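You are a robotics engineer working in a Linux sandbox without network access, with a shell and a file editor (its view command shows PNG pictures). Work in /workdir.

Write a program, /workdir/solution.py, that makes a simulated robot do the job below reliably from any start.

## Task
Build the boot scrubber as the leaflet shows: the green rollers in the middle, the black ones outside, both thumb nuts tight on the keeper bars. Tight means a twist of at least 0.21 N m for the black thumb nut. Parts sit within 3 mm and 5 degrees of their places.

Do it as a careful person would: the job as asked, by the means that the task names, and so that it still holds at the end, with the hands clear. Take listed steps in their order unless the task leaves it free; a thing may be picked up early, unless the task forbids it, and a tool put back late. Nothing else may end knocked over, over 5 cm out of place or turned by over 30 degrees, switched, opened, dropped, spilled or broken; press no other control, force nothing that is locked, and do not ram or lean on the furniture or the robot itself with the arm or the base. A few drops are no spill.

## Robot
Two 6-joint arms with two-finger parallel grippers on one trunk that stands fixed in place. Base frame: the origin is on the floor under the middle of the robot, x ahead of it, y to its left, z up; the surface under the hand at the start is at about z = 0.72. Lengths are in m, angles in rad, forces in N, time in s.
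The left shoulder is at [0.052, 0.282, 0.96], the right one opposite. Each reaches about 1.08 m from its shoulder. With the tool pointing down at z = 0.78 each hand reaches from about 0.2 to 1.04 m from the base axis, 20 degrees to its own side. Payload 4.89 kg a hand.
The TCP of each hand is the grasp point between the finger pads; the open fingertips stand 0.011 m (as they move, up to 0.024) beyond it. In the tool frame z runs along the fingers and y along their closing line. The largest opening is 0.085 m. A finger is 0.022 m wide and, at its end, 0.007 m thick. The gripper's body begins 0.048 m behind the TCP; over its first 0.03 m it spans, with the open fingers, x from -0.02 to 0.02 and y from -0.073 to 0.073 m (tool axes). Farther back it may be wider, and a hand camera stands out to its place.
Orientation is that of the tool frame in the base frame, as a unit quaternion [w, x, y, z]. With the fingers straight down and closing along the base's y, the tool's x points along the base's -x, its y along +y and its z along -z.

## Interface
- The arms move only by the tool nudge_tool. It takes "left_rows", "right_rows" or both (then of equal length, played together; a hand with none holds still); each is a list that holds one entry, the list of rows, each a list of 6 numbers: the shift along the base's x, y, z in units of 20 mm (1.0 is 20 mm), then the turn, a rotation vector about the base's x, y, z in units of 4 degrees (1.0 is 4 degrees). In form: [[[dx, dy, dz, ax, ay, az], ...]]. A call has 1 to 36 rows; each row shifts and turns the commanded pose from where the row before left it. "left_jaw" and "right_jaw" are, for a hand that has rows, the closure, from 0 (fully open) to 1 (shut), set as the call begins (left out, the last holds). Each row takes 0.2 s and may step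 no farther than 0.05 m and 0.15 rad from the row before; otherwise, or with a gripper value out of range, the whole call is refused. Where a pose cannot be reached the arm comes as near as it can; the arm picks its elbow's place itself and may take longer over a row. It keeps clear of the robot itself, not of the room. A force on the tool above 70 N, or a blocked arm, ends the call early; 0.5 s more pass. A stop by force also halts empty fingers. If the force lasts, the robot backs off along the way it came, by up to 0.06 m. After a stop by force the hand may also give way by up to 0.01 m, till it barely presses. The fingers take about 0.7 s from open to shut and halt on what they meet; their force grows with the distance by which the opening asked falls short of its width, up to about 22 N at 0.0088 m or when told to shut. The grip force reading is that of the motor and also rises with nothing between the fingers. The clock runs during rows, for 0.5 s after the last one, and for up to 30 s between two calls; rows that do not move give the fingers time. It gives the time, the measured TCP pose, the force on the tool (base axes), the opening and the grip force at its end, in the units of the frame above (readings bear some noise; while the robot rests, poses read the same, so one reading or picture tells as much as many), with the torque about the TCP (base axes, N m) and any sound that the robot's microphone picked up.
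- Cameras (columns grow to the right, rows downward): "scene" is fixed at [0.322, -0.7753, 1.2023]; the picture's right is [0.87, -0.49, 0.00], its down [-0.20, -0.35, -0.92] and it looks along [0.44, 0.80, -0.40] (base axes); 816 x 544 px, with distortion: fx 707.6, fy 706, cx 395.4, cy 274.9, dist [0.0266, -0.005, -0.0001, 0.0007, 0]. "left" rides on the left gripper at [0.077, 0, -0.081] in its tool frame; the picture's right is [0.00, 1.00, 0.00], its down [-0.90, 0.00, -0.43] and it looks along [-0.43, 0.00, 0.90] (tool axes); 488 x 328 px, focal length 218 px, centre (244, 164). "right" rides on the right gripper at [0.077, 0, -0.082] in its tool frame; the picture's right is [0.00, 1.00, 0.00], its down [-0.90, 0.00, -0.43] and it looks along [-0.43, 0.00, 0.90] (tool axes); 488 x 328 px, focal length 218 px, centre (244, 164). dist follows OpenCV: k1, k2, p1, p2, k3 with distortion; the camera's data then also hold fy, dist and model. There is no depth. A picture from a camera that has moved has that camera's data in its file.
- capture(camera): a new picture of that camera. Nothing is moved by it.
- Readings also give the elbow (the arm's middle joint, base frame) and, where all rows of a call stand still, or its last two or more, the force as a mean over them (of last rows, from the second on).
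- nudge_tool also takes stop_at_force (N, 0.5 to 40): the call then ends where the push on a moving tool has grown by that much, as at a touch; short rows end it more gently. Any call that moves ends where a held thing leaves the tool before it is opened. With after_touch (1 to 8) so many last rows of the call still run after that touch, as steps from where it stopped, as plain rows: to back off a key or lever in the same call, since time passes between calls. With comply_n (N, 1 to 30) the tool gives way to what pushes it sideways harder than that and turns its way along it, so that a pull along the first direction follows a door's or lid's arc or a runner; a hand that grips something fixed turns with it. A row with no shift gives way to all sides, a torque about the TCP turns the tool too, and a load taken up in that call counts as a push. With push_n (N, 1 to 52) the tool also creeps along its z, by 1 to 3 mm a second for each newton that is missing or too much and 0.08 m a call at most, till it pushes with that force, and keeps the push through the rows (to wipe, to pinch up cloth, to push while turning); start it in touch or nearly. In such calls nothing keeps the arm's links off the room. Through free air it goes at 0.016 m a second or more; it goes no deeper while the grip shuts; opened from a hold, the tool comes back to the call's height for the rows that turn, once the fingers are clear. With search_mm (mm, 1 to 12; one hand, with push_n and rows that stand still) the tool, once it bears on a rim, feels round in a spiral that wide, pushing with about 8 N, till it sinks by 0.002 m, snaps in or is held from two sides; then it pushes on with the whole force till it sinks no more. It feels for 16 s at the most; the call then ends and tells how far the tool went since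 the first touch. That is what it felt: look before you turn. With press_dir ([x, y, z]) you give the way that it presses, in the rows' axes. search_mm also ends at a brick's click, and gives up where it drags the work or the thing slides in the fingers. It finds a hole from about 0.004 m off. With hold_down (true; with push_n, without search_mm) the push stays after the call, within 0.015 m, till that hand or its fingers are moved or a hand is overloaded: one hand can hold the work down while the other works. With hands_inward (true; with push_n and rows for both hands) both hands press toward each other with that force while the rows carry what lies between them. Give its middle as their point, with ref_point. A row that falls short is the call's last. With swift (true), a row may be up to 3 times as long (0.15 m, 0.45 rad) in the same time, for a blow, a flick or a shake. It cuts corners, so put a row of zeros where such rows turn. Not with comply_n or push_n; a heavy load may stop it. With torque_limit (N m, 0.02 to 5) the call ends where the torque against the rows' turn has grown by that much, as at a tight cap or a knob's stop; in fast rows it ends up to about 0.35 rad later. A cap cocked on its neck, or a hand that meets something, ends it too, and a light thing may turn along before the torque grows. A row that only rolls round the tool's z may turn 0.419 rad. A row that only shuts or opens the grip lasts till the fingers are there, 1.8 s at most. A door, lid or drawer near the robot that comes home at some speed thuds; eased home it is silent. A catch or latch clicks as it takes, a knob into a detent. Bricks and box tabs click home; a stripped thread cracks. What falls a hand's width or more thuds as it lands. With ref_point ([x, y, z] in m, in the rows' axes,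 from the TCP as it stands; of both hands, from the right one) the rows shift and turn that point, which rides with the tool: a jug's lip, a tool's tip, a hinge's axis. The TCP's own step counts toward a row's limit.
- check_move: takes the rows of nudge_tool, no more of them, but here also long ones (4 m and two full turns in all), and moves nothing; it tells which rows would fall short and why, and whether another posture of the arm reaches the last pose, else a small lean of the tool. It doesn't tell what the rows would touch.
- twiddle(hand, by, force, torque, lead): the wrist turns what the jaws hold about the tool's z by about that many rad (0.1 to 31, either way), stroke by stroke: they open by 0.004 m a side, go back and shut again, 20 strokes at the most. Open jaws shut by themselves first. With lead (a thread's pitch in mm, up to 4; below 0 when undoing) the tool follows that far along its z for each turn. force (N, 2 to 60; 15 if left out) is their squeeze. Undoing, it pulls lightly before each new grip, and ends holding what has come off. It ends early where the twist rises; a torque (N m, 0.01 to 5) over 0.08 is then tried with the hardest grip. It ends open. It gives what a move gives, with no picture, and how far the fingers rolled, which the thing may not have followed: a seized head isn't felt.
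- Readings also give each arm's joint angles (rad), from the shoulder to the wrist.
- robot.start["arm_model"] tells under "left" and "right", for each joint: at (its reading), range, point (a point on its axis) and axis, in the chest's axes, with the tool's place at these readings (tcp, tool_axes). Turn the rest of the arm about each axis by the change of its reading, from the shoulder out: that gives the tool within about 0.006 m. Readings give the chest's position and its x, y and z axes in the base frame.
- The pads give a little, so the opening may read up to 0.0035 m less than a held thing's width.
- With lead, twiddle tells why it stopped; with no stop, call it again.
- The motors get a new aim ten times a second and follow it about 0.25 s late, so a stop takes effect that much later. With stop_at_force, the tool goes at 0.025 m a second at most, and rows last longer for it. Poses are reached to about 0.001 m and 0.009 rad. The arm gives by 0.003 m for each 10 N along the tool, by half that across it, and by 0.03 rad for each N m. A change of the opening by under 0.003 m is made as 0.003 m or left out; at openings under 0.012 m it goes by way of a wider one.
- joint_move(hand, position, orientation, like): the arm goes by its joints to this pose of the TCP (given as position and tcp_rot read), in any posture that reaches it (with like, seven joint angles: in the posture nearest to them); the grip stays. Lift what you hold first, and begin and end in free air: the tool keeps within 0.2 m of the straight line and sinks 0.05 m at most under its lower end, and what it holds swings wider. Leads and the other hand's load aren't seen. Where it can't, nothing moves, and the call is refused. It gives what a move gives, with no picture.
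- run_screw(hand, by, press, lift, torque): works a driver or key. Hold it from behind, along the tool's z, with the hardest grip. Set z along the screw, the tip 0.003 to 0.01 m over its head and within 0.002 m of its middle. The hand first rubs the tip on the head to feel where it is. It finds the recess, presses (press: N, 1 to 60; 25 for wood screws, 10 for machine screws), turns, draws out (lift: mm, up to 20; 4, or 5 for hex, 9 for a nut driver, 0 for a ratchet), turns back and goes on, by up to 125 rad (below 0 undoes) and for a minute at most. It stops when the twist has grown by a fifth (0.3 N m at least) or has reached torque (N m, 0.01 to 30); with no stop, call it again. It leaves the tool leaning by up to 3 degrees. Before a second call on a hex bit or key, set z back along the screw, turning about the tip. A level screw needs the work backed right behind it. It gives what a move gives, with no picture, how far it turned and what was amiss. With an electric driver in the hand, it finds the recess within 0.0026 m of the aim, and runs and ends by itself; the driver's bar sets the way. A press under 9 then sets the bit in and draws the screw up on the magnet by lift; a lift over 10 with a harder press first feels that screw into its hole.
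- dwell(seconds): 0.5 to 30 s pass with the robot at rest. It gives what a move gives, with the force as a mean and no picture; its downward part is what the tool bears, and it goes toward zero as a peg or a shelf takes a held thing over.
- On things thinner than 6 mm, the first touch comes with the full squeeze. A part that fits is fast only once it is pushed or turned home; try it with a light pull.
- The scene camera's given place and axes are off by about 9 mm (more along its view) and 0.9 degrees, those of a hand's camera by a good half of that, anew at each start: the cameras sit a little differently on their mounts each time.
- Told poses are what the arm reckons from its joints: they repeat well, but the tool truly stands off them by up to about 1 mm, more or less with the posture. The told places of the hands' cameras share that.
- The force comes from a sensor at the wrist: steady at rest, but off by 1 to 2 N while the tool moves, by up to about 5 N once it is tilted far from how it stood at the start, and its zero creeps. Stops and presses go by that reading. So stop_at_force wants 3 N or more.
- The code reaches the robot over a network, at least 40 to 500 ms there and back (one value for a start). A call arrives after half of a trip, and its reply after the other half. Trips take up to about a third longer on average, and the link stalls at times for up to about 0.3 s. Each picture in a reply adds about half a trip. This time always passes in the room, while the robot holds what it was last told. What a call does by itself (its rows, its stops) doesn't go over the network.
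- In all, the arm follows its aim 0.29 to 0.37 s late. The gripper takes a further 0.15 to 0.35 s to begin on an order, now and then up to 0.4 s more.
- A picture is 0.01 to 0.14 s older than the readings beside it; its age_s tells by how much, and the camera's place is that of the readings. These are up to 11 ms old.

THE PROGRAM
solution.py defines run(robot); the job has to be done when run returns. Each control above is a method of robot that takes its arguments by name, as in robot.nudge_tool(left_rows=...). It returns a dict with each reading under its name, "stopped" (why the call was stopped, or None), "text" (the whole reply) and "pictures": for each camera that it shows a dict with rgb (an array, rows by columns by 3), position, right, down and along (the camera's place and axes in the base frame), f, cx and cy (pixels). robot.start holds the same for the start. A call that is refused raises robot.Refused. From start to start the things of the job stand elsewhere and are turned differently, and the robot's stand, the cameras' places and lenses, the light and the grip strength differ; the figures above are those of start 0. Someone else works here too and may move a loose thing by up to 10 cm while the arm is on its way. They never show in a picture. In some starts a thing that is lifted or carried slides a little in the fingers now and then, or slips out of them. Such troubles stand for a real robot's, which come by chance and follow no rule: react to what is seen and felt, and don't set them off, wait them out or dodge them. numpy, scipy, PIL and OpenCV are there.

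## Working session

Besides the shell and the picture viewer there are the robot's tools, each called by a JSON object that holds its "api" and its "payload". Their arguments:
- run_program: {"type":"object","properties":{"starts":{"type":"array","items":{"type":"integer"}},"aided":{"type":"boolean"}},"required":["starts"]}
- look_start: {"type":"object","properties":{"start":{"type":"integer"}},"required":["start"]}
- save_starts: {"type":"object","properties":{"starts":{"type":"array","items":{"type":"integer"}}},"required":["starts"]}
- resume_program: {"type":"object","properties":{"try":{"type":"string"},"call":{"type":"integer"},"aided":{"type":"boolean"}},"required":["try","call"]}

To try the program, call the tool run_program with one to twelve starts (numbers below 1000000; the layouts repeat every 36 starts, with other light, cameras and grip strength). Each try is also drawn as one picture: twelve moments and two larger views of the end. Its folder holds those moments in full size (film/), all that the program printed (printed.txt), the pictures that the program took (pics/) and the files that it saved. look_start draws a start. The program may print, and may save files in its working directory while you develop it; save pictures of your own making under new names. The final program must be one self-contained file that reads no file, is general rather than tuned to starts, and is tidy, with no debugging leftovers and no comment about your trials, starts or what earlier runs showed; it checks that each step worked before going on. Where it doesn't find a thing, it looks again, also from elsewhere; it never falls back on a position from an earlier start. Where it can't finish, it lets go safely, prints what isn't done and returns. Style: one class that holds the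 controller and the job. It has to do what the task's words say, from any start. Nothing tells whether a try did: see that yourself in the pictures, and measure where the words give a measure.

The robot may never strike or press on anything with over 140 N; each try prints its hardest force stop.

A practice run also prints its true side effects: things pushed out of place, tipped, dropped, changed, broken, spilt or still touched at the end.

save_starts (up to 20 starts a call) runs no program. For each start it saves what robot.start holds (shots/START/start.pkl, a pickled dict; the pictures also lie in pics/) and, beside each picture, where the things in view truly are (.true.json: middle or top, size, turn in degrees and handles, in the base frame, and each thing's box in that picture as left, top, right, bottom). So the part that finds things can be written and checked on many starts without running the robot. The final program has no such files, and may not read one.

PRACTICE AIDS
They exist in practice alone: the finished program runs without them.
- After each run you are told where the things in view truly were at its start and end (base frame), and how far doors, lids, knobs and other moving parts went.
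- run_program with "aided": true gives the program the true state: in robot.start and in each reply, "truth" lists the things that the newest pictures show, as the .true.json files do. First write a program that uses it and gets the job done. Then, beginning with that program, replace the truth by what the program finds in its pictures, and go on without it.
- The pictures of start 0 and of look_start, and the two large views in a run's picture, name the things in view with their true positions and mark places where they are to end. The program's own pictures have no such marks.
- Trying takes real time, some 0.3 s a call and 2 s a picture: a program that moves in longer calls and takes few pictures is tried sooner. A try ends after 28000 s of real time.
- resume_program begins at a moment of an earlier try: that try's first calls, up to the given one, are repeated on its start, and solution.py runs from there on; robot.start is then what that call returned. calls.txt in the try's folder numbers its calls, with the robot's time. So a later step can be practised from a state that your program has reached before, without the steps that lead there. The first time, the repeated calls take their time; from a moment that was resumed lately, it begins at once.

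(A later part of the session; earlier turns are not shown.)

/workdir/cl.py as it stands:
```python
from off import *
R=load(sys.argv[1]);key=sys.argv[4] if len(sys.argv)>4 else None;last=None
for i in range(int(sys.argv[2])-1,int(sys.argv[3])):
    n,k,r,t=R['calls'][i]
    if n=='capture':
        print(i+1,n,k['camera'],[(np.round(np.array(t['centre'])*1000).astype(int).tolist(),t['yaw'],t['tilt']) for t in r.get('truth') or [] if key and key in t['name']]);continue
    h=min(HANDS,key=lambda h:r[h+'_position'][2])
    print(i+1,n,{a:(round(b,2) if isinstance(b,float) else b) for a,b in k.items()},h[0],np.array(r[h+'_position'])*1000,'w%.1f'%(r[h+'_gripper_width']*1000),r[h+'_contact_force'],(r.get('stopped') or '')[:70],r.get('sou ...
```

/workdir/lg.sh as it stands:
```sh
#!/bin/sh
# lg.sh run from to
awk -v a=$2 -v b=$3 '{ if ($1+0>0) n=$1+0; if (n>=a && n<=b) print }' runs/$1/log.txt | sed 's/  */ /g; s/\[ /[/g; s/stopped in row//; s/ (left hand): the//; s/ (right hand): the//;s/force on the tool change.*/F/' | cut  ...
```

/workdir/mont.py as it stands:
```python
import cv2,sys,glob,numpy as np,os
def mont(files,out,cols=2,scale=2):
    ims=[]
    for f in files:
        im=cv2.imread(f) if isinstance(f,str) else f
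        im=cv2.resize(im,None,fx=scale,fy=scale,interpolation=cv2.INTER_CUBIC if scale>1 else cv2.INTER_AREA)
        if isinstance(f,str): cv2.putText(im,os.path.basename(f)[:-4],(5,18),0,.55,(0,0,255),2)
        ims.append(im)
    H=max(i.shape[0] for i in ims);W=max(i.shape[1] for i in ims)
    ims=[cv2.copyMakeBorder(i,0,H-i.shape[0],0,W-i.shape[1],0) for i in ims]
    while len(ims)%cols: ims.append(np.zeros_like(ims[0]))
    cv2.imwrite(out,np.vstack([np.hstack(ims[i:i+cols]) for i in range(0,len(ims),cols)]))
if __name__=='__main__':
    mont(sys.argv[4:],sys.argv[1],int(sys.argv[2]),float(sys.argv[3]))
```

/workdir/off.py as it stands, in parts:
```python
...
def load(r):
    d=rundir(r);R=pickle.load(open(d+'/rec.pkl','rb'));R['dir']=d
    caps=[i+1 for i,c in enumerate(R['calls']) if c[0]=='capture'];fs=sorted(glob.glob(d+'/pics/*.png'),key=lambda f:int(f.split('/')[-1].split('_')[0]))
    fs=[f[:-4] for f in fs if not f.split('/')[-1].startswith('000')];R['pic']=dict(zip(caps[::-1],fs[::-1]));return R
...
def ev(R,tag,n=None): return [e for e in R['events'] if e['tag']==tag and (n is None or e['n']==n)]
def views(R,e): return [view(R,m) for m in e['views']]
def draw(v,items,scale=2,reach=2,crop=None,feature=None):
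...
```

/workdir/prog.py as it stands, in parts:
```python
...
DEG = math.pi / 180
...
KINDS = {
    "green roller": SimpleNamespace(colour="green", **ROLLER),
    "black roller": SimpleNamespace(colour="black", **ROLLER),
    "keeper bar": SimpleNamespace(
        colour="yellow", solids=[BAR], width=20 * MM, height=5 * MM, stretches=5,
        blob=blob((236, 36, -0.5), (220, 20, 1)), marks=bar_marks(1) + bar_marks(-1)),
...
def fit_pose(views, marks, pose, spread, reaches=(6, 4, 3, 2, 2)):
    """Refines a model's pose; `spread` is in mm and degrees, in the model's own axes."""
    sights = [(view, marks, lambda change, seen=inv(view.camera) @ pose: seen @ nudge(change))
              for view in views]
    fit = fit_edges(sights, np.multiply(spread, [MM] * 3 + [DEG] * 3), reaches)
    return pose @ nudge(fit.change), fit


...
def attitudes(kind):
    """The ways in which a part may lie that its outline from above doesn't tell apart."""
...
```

```bash
cd /workdir && cat off.py; sh lg.sh 021_start19 380 427; sh lg.sh 021_start19 468 600; ls runs/021_start19 runs/021_start19/pics | head -20; python3 cl.py 021_start19 446 480
```

```text
import pickle,glob,json,time,sys
from prog import *
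from mont import mont
np.set_printoptions(precision=1,suppress=True,linewidth=170)
def rundir(r): return sorted(glob.glob(f'/workdir/runs/{int(r):03d}_start*'))[0] if str(r).isdigit() else f'/workdir/runs/{r}'
def load(r):
    d=rundir(r);R=pickle.load(open(d+'/rec.pkl','rb'));R['dir']=d
    caps=[i+1 for i,c in enumerate(R['calls']) if c[0]=='capture'];fs=sorted(glob.glob(d+'/pics/*.png'),key=lambda f:int(f.split('/')[-1].split('_')[0]))
    fs=[f[:-4] for f in fs if not f.split('/')[-1].startswith('000')];R['pic']=dict(zip(caps[::-1],fs[::-1]));return R
def view(R,m,free=True):
    d=R['dir'];n=m['n']
    f=R['pic'][n]
    rgb=cv2.imread(f+'.png')[...,::-1];p=json.load(open(f+'.json'))
    v=SimpleNamespace(raw=rgb,rgb=cv2.GaussianBlur(rgb.astype('f4'),(0,0),.7)+4,tool=m['tool'],camera=m['tool']@R['mounts'][m['hand']],focal=p['f'],centre=np.array([p['cx'],p['cy']])-.5,meta=m)
    hid=cover(v,v.tool,finger_solids(m['opening'])+[KNUCKLES],3)
    if m['leaflet'] is not None: hid|=cover(v,m['leaflet'],[LEAFLET_PRINT])
    v.free=(~hid).astype('f4');v.features,v.masks=colour_maps(v.rgb,m['wood']);return v
def ev(R,tag,n=None): return [e for e in R['events'] if e['tag']==tag and (n is None or e['n']==n)]
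def views(R,e): return [view(R,m) for m in e['views']]
def draw(v,items,scale=2,reach=2,crop=None,feature=None):
    base=v.raw[...,::-1].copy()
    if feature:
        f=v.features[feature] if feature in v.features else v.masks[feature];lo,hi=np.percentile(f,[.2,99.8]);base=np.repeat(np.clip((f-lo)/(hi-lo+1e-9)*255,0,255).astype('u1')[...,None],3,2)
    im=cv2.resize(base,None,fx=scale,fy=scale,interpolation=cv2.INTER_CUBIC)
    cs,_=cv2.findContours(cv2.resize((v.free<.5).astype('u1'),None,fx=scale,fy=scale,interpolation=0),1,1);cv2.drawContours(im,cs,-1,(255,0,255),1)
    for marks,pose in items:
        T=inv(v.camera)@pose
        P,n,l,w,there=find_edges(v,marks,T,reach);uv=project(v,moved(T,P));e=(uv*n).sum(1)-l
        for q,t,ee in zip(uv,there,e):
            cv2.circle(im,tuple(int(round(a)) for a in (q+.5)*scale-.5),1,(0,255,0) if t and abs(ee)<.7 else (0,255,255) if t else (0,0,255),-1)
    if crop is not None:
        c,w,h=crop;u=project(v,moved(inv(v.camera),c))*scale
        im=cv2.getRectSubPix(im,(int(w*scale),int(h*scale)),tuple(map(float,u)))
    return im
382 t692 r pre keeper bar m0.97 n181 d[0.4 0. -0. ][-0. 0.2 0.1] share 0.92 err[-0.1 0.7 -0.5] dyaw -0.2 tilt 0/0
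 plan 4.5 grip[20. 0. 20.8] pitch0 take c0.3 w36 lean0 put c2.2 w29 lean0 right keeper bar
390 DROP bar [-38.2 -138. 99.7]
390 >> Trying again: chaos.
399 t721 r follow m0.92 n221 d[-0.1 -0.1 0.2][0. 0. -0.] err[-0.9 -0.6 0.1] -0.19
399 t721 r sits far green roller m0.71 n160 d[0.2 -0.5 -0.9][0.3 0.2 0.3] share 0.80 err[-0.4 -0.5 -0.8] dyaw 0.1
399 t721 r sits near green roller m0.74 n170 d[1.4 0.4 -0.8][0.2 0.3 0. ] share 0.79 err[-0.2 -0.1 -0.7] dyaw -0.2
399 t721 r sits far black roller m0.79 n152 d[0.1 -0.1 -0.9][1. 0.1 -0. ] share 0.85 err[-0.8 0.2 -0.8] dyaw -0.2
399 t721 r sits near black roller m0.67 n178 d[0.1 0.1 -0.5][-0.7 0.5 0.1] share 0.83 err[-1. 0.7 -0.4] dyaw -0.1
412 t740 l leaflet score 1.11 [220. -46.] -10
412 t740 l survey ke[0 291 5]s1.16m0.83; ke[-61 -157 28]s1.10m0.40; th[157 223 -3]s0.93m0.87; th[56 -413 -1]s0.86m0.98; th[-48 -136 55]s0.55m0.28; th[-22 -128 55]s0.54m0.19
418 t755 l inspect keeper bar m0.84 n378 d[0. -0.5 -0.1][-8.4 -0. -0. ] share 0.87 err[0.1 -0.6 -0.1] dyaw -0.1 tilt 0/0
421 t762 l pre keeper bar m0.97 n191 d[0.4 0.2 0.2][0. 0.1 0. ] share 0.94 err[0.5 -0.4 0.1] dyaw -0.1 tilt 0/0
 plan 0.7 grip[0. 0. 20.8] pitch0 take c0.0 w36 lean0 put c0.6 w29 lean0 left keeper bar
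468 t843 r insert keeper bar h28.9 F[0.4, -0.8, 0.5] T[-0.04, 0.02, -0.05] w22.1 g39.1  5 F
472 t847 r held keeper bar m0.67 n113 d[-0. -0. 0.7][-0. -0.6 0.1] err[14.1 0.6 -0.2] dyaw -1.8 tilt 0/49 other 0.69 [2.2 -0. 0.8] -1 start err[14.2 0.6 -0.9] dyaw -1.9 tilt 0/49
472 t847 r follow m0.94 n61 d[-0.3 0.1 0. ][0. 0. 0.] err[-0.4 -0.3 0.1] -0.06
477 t853 r entry right keeper bar
478 t854 r insert keeper bar h29.7 F[0.2, -1.6, 0.2] T[-0.04, -0.01, -0.05] w22.1 g39.0  4 F
479 t857 r search keeper bar h24.4 F[-0.4, -1.0, 0.3] T[0.0, 0.01, -0.01] w22.1 g38.3  2 (right hand): it sank and bears again, or i
483 t861 r held keeper bar m0.67 n112 d[-0. 0. 0.1][-0. -0.2 0.1] err[13.7 0.3 0.2] dyaw -0.9 tilt 0/49 other 0.69 [2.1 0. 0.1] -0 start err[13.7 0.3 0.1] dyaw -0.9 tilt 0/49
483 >> Trying again: the keeper bar is not seen as it should lie in the fingers.
484 >> Stopped: the keeper bar slipped out of the fingers.
484 >> Not done: the right keeper bar is not in its place.
484 >> Not done: the right thumb nut is not in its place.
484 >> Not done: the left thumb nut is not in its place.
cpu 62
runs/021_start19:
calls.txt
film
film.png
log.txt
pics
printed.txt
rec.pkl
solution.py

runs/021_start19/pics:
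000_left.json
000_left.png
000_right.json
000_right.png
000_scene.json
000_scene.png
002_right.json
002_right.png
004_left.json
446 nudge_tool {'left_jaw': 0.0} r [ 449.2 -309.6 1029.2] w84.8 [-0.1, -0.1, 0.0]  
447 nudge_tool {'right_jaw': 0.0} r [ 657.6 -191.1  899.5] w84.8 [-0.9, 0.3, -0.1]  
448 dwell {'seconds': 0.5} r [ 657.3 -191.3  899.7] w84.8 [-0.6, -0.1, 0.3]  
449 capture right []
450 nudge_tool {'right_jaw': 0.0} r [ 665.7 -241.6  899.4] w84.8 [0.1, -0.2, -0.4]  
451 dwell {'seconds': 0.5} r [ 665.7 -241.7  899.3] w84.8 [-0.1, 0.1, -0.3]  
452 capture right []
453 nudge_tool {'right_jaw': 0.58} r [ 670.8 -216.3  822.2] w36.5 [-0.2, -0.3, -0.3]  
454 dwell {'seconds': 0.5} r [ 670.8 -216.4  822.3] w36.5 [-0.3, -0.3, -0.3]  
455 capture right []
456 nudge_tool {} r [ 666.6 -215.3  808.2] w36.5 [0.1, -0.1, -0.6]  
457 nudge_tool {'stop_at_force': 6} r [ 662.3 -216.3  768.5] w36.5 [-0.2, -0.3, -0.5]  
458 nudge_tool {'right_jaw': 1.0} r [ 662.4 -216.   768.6] w22.1 [-0.3, 1.3, 0.2]  
459 nudge_tool {'stop_at_force': 15} r [ 662.4 -216.3  813.7] w22.1 [-0.2, 0.2, -1.6]  
460 nudge_tool {} r [ 691.4 -200.4  830.8] w22.1 [-0.4, -0.5, -1.2]  
461 dwell {'seconds': 0.5} r [ 691.4 -200.6  830.9] w22.1 [-0.4, -0.7, -1.3]  
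462 capture right []
463 nudge_tool {} r [ 707.9 -160.1  819.5] w22.1 [0.0, -0.6, -1.0]  
464 nudge_tool {} r [ 707.8 -161.3  814.3] w22.1 [-0.1, -0.3, -0.7]  
465 nudge_tool {} r [ 707.7 -161.3  814.1] w22.1 [0.3, -0.1, -0.7]  
466 nudge_tool {} r [ 707.5 -160.3  814.1] w22.1 [0.3, -2.2, 0.6]  
467 nudge_tool {} r [ 707.5 -160.4  814.3] w22.1 [0.4, -1.0, 1.0]  
468 nudge_tool {'stop_at_force': 5} r [ 708.1 -161.2  813.1] w22.1 [0.4, -0.8, 0.5] stopped in row 5 (right hand): the force on the tool changed by as muc 
469 nudge_tool {} r [ 707.1 -159.9  849.1] w22.1 [-0.2, -0.2, -0.9]  
470 nudge_tool {} r [ 678.  -201.   820.2] w22.1 [0.2, 0.3, -0.5]  
471 dwell {'seconds': 0.5} r [ 678.1 -200.7  820.2] w22.1 [0.0, 0.2, -0.6]  
472 capture right []
473 nudge_tool {} r [ 706.9 -160.5  820. ] w22.1 [-0.2, -0.4, -0.9]  
474 nudge_tool {} r [ 707.8 -161.4  813.5] w22.1 [-0.1, -0.1, -0.4]  
475 nudge_tool {} r [ 707.7 -160.4  814.1] w22.1 [-0.1, -2.8, 0.8]  
476 nudge_tool {} r [ 707.7 -160.6  814.3] w22.1 [0.1, -1.0, 0.1]  
477 nudge_tool {} r [ 707.3 -160.7  814.1] w22.1 [1.6, -2.4, 2.5]  
478 nudge_tool {'stop_at_force': 5} r [ 707.7 -161.4  813.4] w22.1 [0.2, -1.6, 0.2] stopped in row 4 (right hand): the force on the tool changed by as muc 
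479 nudge_tool {'push_n': 8, 'search_mm': 4, 'press_dir': [0, 0, -1]} r [ 707.2 -165.7  808.1] w22.1 [-0.4, -1.0, 0.3] stopped in row 2 (right hand): it sank and bears again, or is held fro 
480 nudge_tool {} r [ 707.3 -165.3  843.7] w22.1 [-0.3, 0.0, -0.9]  
```

```bash
cd /workdir && cat mont.py; cat > t1.py <<'E'
from off import *
R=load('021_start19')
e=ev(R,'inspect',452)[0];vs=views(R,e);M=KINDS['keeper bar'].marks
ims=[draw(v,[(M,e['pose'])],scale=2) for v in vs]
e2=ev(R,'pre',455)[0];ims+=[draw(v,[(M,e2['pose'])],scale=2) for v in views(R,e2)]
e3=ev(R,'held',462)[0];ims+=[draw(v,[(M,e3['pose'])],scale=2) for v in views(R,e3)]
cv2.imwrite('v1.png',np.vstack([np.hstack(ims[:2]),np.hstack(ims[2:4])]))
print([t for t in e['views'][0]['truth'] if 'bar' in t['name']])
E
python3 t1.py
```

```text
import cv2,sys,glob,numpy as np,os
def mont(files,out,cols=2,scale=2):
    ims=[]
    for f in files:
        im=cv2.imread(f) if isinstance(f,str) else f
        im=cv2.resize(im,None,fx=scale,fy=scale,interpolation=cv2.INTER_CUBIC if scale>1 else cv2.INTER_AREA)
        if isinstance(f,str): cv2.putText(im,os.path.basename(f)[:-4],(5,18),0,.55,(0,0,255),2)
        ims.append(im)
    H=max(i.shape[0] for i in ims);W=max(i.shape[1] for i in ims)
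    ims=[cv2.copyMakeBorder(i,0,H-i.shape[0],0,W-i.shape[1],0) for i in ims]
    while len(ims)%cols: ims.append(np.zeros_like(ims[0]))
    cv2.imwrite(out,np.vstack([np.hstack(ims[i:i+cols]) for i in range(0,len(ims),cols)]))
if __name__=='__main__':
    mont(sys.argv[4:],sys.argv[1],int(sys.argv[2]),float(sys.argv[3]))
[{'name': 'yellow keeper bar', 'centre': [0.722, 0.04, 0.774], 'size': [0.02, 0.22, 0.012], 'yaw': -90.0, 'tilt': 0, 'foot_top_z': [0.768, 0.78]}, {'name': 'yellow keeper bar', 'centre': [0.661, -0.216, 0.759], 'size': [0.02, 0.22, 0.012], 'yaw': 95.0, 'tilt': 46, 'foot_top_z': [0.732, 0.786]}]
```

View /workdir/v1.png

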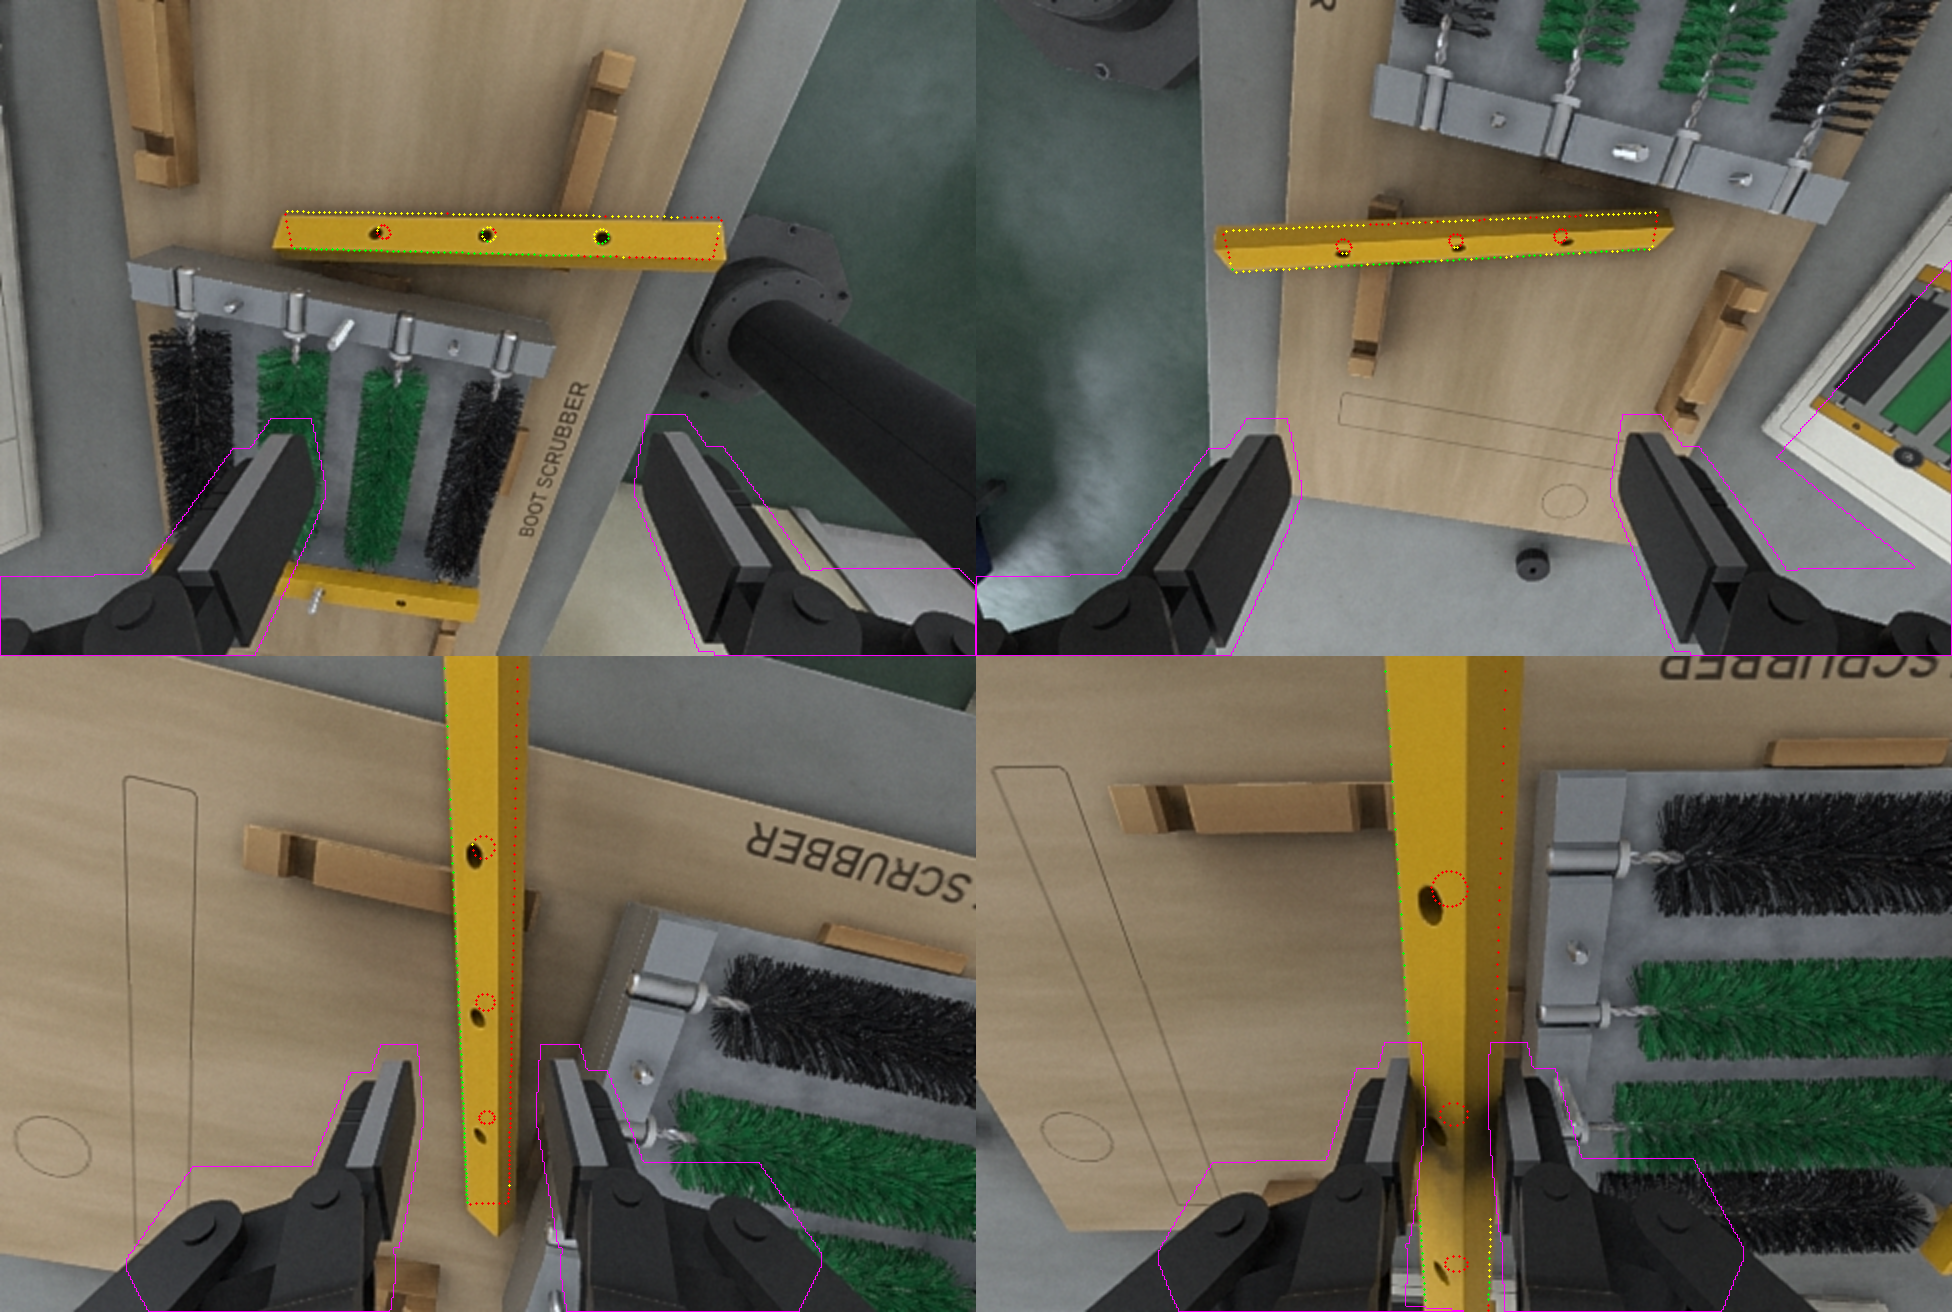

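```bash
cd /workdir && cat > t1.py <<'E'
from off import *
R=load('021_start19')
e=ev(R,'inspect',452)[0];vs=views(R,e);K=KINDS['keeper bar'];M=K.marks
level=e['level'];print('level',level[:3,3]*1000,math.atan2(level[1,0],level[0,0])/DEG)
spread=(6,4,5,15,4,3)
def desc(p): return f"{p[:3,3]*1000} yaw {math.atan2(p[1,0],p[0,0])/DEG:.1f} pitch {math.asin(p[2,0])/DEG:.1f} roll {math.atan2(p[2,1],p[2,2])/DEG:.0f}"
res=[]
for a in attitudes('keeper bar'):
    p,f=fit_pose(vs,M,level@a,spread,(7,5,3));res.append((f.match,f.points,p,level@a))
res.sort(key=lambda r:-r[0])
for m,n,p,s in res[:12]:
    q,g=fit_pose(vs,M,p,spread,(3,2,2))
    print(f'{m:.2f} n{n:.0f}',desc(p),'| from',desc(s),f'-> {g.match:.2f} n{g.points:.0f}',desc(q))
E
python3 t1.py
```

```text
level [ 659.2 -215.   756.7] 13.092576046027594
0.73 n358 [ 659.6 -218.6  747.6] yaw 13.1 pitch -8.7 roll -14 | from [ 659.2 -215.   744.7] yaw 13.1 pitch -8.0 roll 0 -> 0.75 n354 [ 659.4 -218.6  747.4] yaw 13.0 pitch -8.3 roll -13
0.68 n343 [ 661.2 -215.5  759.7] yaw 13.1 pitch -8.6 roll 44 | from [ 659.2 -215.   744.7] yaw 13.1 pitch -8.0 roll 45 -> 0.68 n344 [ 661.  -215.6  760.1] yaw 13.1 pitch -8.7 roll 44
0.68 n341 [ 661.3 -215.5  759.6] yaw 13.1 pitch -8.9 roll 44 | from [ 659.2 -215.   744.7] yaw 13.1 pitch -18.0 roll 45 -> 0.68 n344 [ 661.  -215.6  760.1] yaw 13.1 pitch -8.7 roll 44
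0.68 n343 [ 661.3 -215.5  759.8] yaw 13.1 pitch -8.9 roll 44 | from [ 659.2 -215.   756.7] yaw 13.1 pitch -18.0 roll 45 -> 0.68 n344 [ 661.  -215.6  760. ] yaw 13.1 pitch -8.7 roll 44
0.68 n342 [ 661.1 -215.6  759.9] yaw 13.1 pitch -8.6 roll 45 | from [ 659.2 -215.   756.7] yaw 13.1 pitch -8.0 roll 45 -> 0.68 n344 [ 661.  -215.6  760. ] yaw 13.1 pitch -8.7 roll 44
0.68 n344 [ 661.1 -215.6  759.9] yaw 13.1 pitch -8.3 roll 44 | from [ 659.2 -215.   756.7] yaw 13.1 pitch 0.0 roll 45 -> 0.68 n344 [ 661.  -215.6  760.1] yaw 13.1 pitch -8.6 roll 44
0.68 n343 [ 661.1 -215.6  759.7] yaw 13.1 pitch -8.3 roll 45 | from [ 659.2 -215.   744.7] yaw 13.1 pitch 0.0 roll 45 -> 0.68 n344 [ 661.  -215.6  760.1] yaw 13.1 pitch -8.7 roll 44
0.68 n357 [ 658.9 -218.2  748.7] yaw 12.9 pitch -9.6 roll -11 | from [ 659.2 -215.   744.7] yaw 13.1 pitch -18.0 roll 0 -> 0.76 n354 [ 659.  -218.7  747.4] yaw 13.0 pitch -8.3 roll -13
0.66 n305 [ 659.6 -218.7  747.9] yaw 13.0 pitch -8.4 roll 104 | from [ 659.2 -215.   744.7] yaw 13.1 pitch -8.0 roll 135 -> 0.66 n305 [ 659.8 -219.   747.7] yaw 13.0 pitch -8.3 roll 103
0.65 n349 [ 660.3 -215.8  760.7] yaw 13.0 pitch -8.9 roll 44 | from [ 659.2 -215.   768.7] yaw 13.1 pitch -8.0 roll 45 -> 0.68 n344 [ 661.  -215.6  760.1] yaw 13.1 pitch -8.7 roll 44
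0.63 n347 [ 660.6 -215.8  760.9] yaw 13.0 pitch -9.3 roll 43 | from [ 659.2 -215.   768.7] yaw 13.1 pitch -18.0 roll 45 -> 0.68 n344 [ 661.  -215.6  760.1] yaw 13.1 pitch -8.7 roll 44
0.62 n330 [ 665.7 -210.6  768.1] yaw 13.1 pitch -7.9 roll 112 | from [ 659.2 -215.   768.7] yaw 13.1 pitch 0.0 roll 90 -> 0.61 n330 [ 666.  -210.5  768.1] yaw 13.1 pitch -8.1 roll 112
```

```bash
cd /workdir && cat st.py; cat > t2.py <<'E'
import pickle,glob,numpy as np,collections
S=collections.defaultdict(list);W=collections.defaultdict(list)
for d in sorted(glob.glob('runs/0[12]*_start*')):
    if int(d[5:8])<14: continue
    try: R=pickle.load(open(d+'/rec.pkl','rb'))
    except Exception as ex: continue
    for e in R['events']:
        if e['tag'] in('pre','inspect','held'): S[e['tag'],e['a'][0].split()[-1]].append((round(e['fit'][1],2),d[5:],e['n']))
        if e['tag']=='held':
            h=e['snap']['hand'];c=R['calls'][e['n']-2][2];W[e['a'][0].split()[-1]].append((round(c[h+'_gripper_width']*1000,1),d[5:],e['n']))
for k,v in S.items():
    v.sort();print(k,len(v),np.percentile([a[0] for a in v],[5,25,50,95]),v[:5])
for k,v in W.items():
    v.sort();print(k,len(v),np.percentile([a[0] for a in v],[5,25,50,95]),v[:3],v[-4:])
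E
python3 t2.py
```

```text
from off import *
import collections
S=collections.defaultdict(list)
for d in sorted(glob.glob('runs/01[5-9]*')+glob.glob('runs/0[2-9]*')):
    try:R=pickle.load(open(d+'/rec.pkl','rb'))
    except Exception: continue
    for e in R['events']:
        if e['tag'] in('sits','held','pre','inspect'):
            k=' '.join(e['a'][0].split()[-2:]);S[e['tag'],k].append((round(float(e['fit'][1]),2),round(float(e.get('share',1)),2),int(e['fit'][2]),d[5:].replace('_start','s'),e['n']))
for k in sorted(S):
    v=S[k];m=np.array([x[0] for x in v]);s=np.array([x[1] for x in v]);n=np.array([x[2] for x in v])
    print(k,len(v),'m',np.percentile(m,[0,2,10,50]).round(2).tolist(),'share',np.percentile(s,[0,2,10,50]).round(2).tolist(),'n',np.percentile(n,[0,50]).astype(int).tolist(),[x[3:] for x in sorted(v)[:2]])Traceback (most recent call last):
  File "/workdir/t2.py", line 10, in <module>
    h=e['snap']['hand'];c=R['calls'][e['n']-2][2];W[e['a'][0].split()[-1]].append((round(c[h+'_gripper_width']*1000,1),d[5:],e['n']))
      ~^^^^^^^^
KeyError: 'snap'
```

```bash
cd /workdir && sed -i "s/h=e\['snap'\]\['hand'\]/h=e['views'][0]['hand']/" t2.py && python3 t2.py
```

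```text
('inspect', 'roller') 185 [0.67 0.76 0.81 0.87] [(np.float64(0.62), '021_start17', 143), (np.float64(0.64), '015_start2', 405), (np.float64(0.65), '015_start2', 465), (np.float64(0.65), '015_start2', 494), (np.float64(0.65), '015_start2', 554)]
('pre', 'roller') 138 [0.7385 0.8    0.83   0.87  ] [(np.float64(0.56), '018_start2', 67), (np.float64(0.66), '019_start2', 67), (np.float64(0.69), '021_start19', 110), (np.float64(0.7), '015_start2', 65), (np.float64(0.72), '021_start17', 146)]
('held', 'roller') 145 [0.632 0.72  0.77  0.83 ] [(np.float64(0.46), '015_start34', 178), (np.float64(0.57), '014_start15', 110), (np.float64(0.59), '021_start12', 188), (np.float64(0.61), '014_start1', 110), (np.float64(0.61), '014_start15', 191)]
('inspect', 'bar') 105 [0.66 0.81 0.83 0.91] [(np.float64(0.63), '021_start19', 360), (np.float64(0.65), '015_start31', 496), (np.float64(0.65), '015_start31', 610), (np.float64(0.65), '015_start31', 781), (np.float64(0.65), '015_start31', 895)]
('pre', 'bar') 82 [0.891 0.96  0.97  0.98 ] [(np.float64(0.0), '020_start8', 205), (np.float64(0.41), '021_start19', 455), (np.float64(0.79), '021_start19', 363), (np.float64(0.88), '020_start3', 298), (np.float64(0.89), '018_start31', 212)]
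('held', 'bar') 66 [0.6725 0.8725 0.89   0.91  ] [(np.float64(0.01), '020_start3', 229), (np.float64(0.4), '021_start19', 462), (np.float64(0.67), '021_start19', 472), (np.float64(0.67), '021_start19', 483), (np.float64(0.68), '019_start24', 229)]
('inspect', 'nut') 84 [0.64   0.7775 0.92   0.96  ] [(np.float64(0.33), '020_start3', 463), (np.float64(0.45), '019_start32', 279), (np.float64(0.61), '019_start32', 312), (np.float64(0.62), '019_start13', 278), (np.float64(0.64), '014_start18', 296)]
('pre', 'nut') 82 [0.7215 0.87   0.955  0.98  ] [(np.float64(0.0), '021_start17', 509), (np.float64(0.62), '019_start13', 281), (np.float64(0.71), '014_start18', 301), (np.float64(0.72), '015_start14', 338), (np.float64(0.72), '019_start4', 281)]
('held', 'nut') 66 [0.8425 0.87   0.9    0.95  ] [(np.float64(0.83), '019_start11', 312), (np.float64(0.83), '019_start32', 364), (np.float64(0.84), '018_start23', 278), (np.float64(0.84), '018_start31', 386), (np.float64(0.85), '015_start34', 294)]
roller 145 [36.3  36.4  36.4  37.46] [(36.3, '014_start18', 145), (36.3, '014_start18', 180), (36.3, '014_start18', 190)] [(37.6, '021_start12', 156), (37.6, '021_start12', 241), (38.0, '015_start34', 142), (38.1, '019_start30', 75)]
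bar 66 [19.9 19.9 20.  20.7] [(0.0, '020_start3', 229), (19.9, '014_start1', 303), (19.9, '014_start1', 337)] [(20.8, '014_start18', 225), (22.1, '021_start19', 462), (22.1, '021_start19', 472), (22.1, '021_start19', 483)]
nut 66 [26.9 27.3 27.7 28.1] [(26.8, '021_start12', 499), (26.9, '014_start15', 307), (26.9, '014_start15', 353)] [(28.1, '021_start20', 605), (28.3, '015_start34', 294), (28.3, '020_start3', 484), (28.4, '020_start24', 300)]
```

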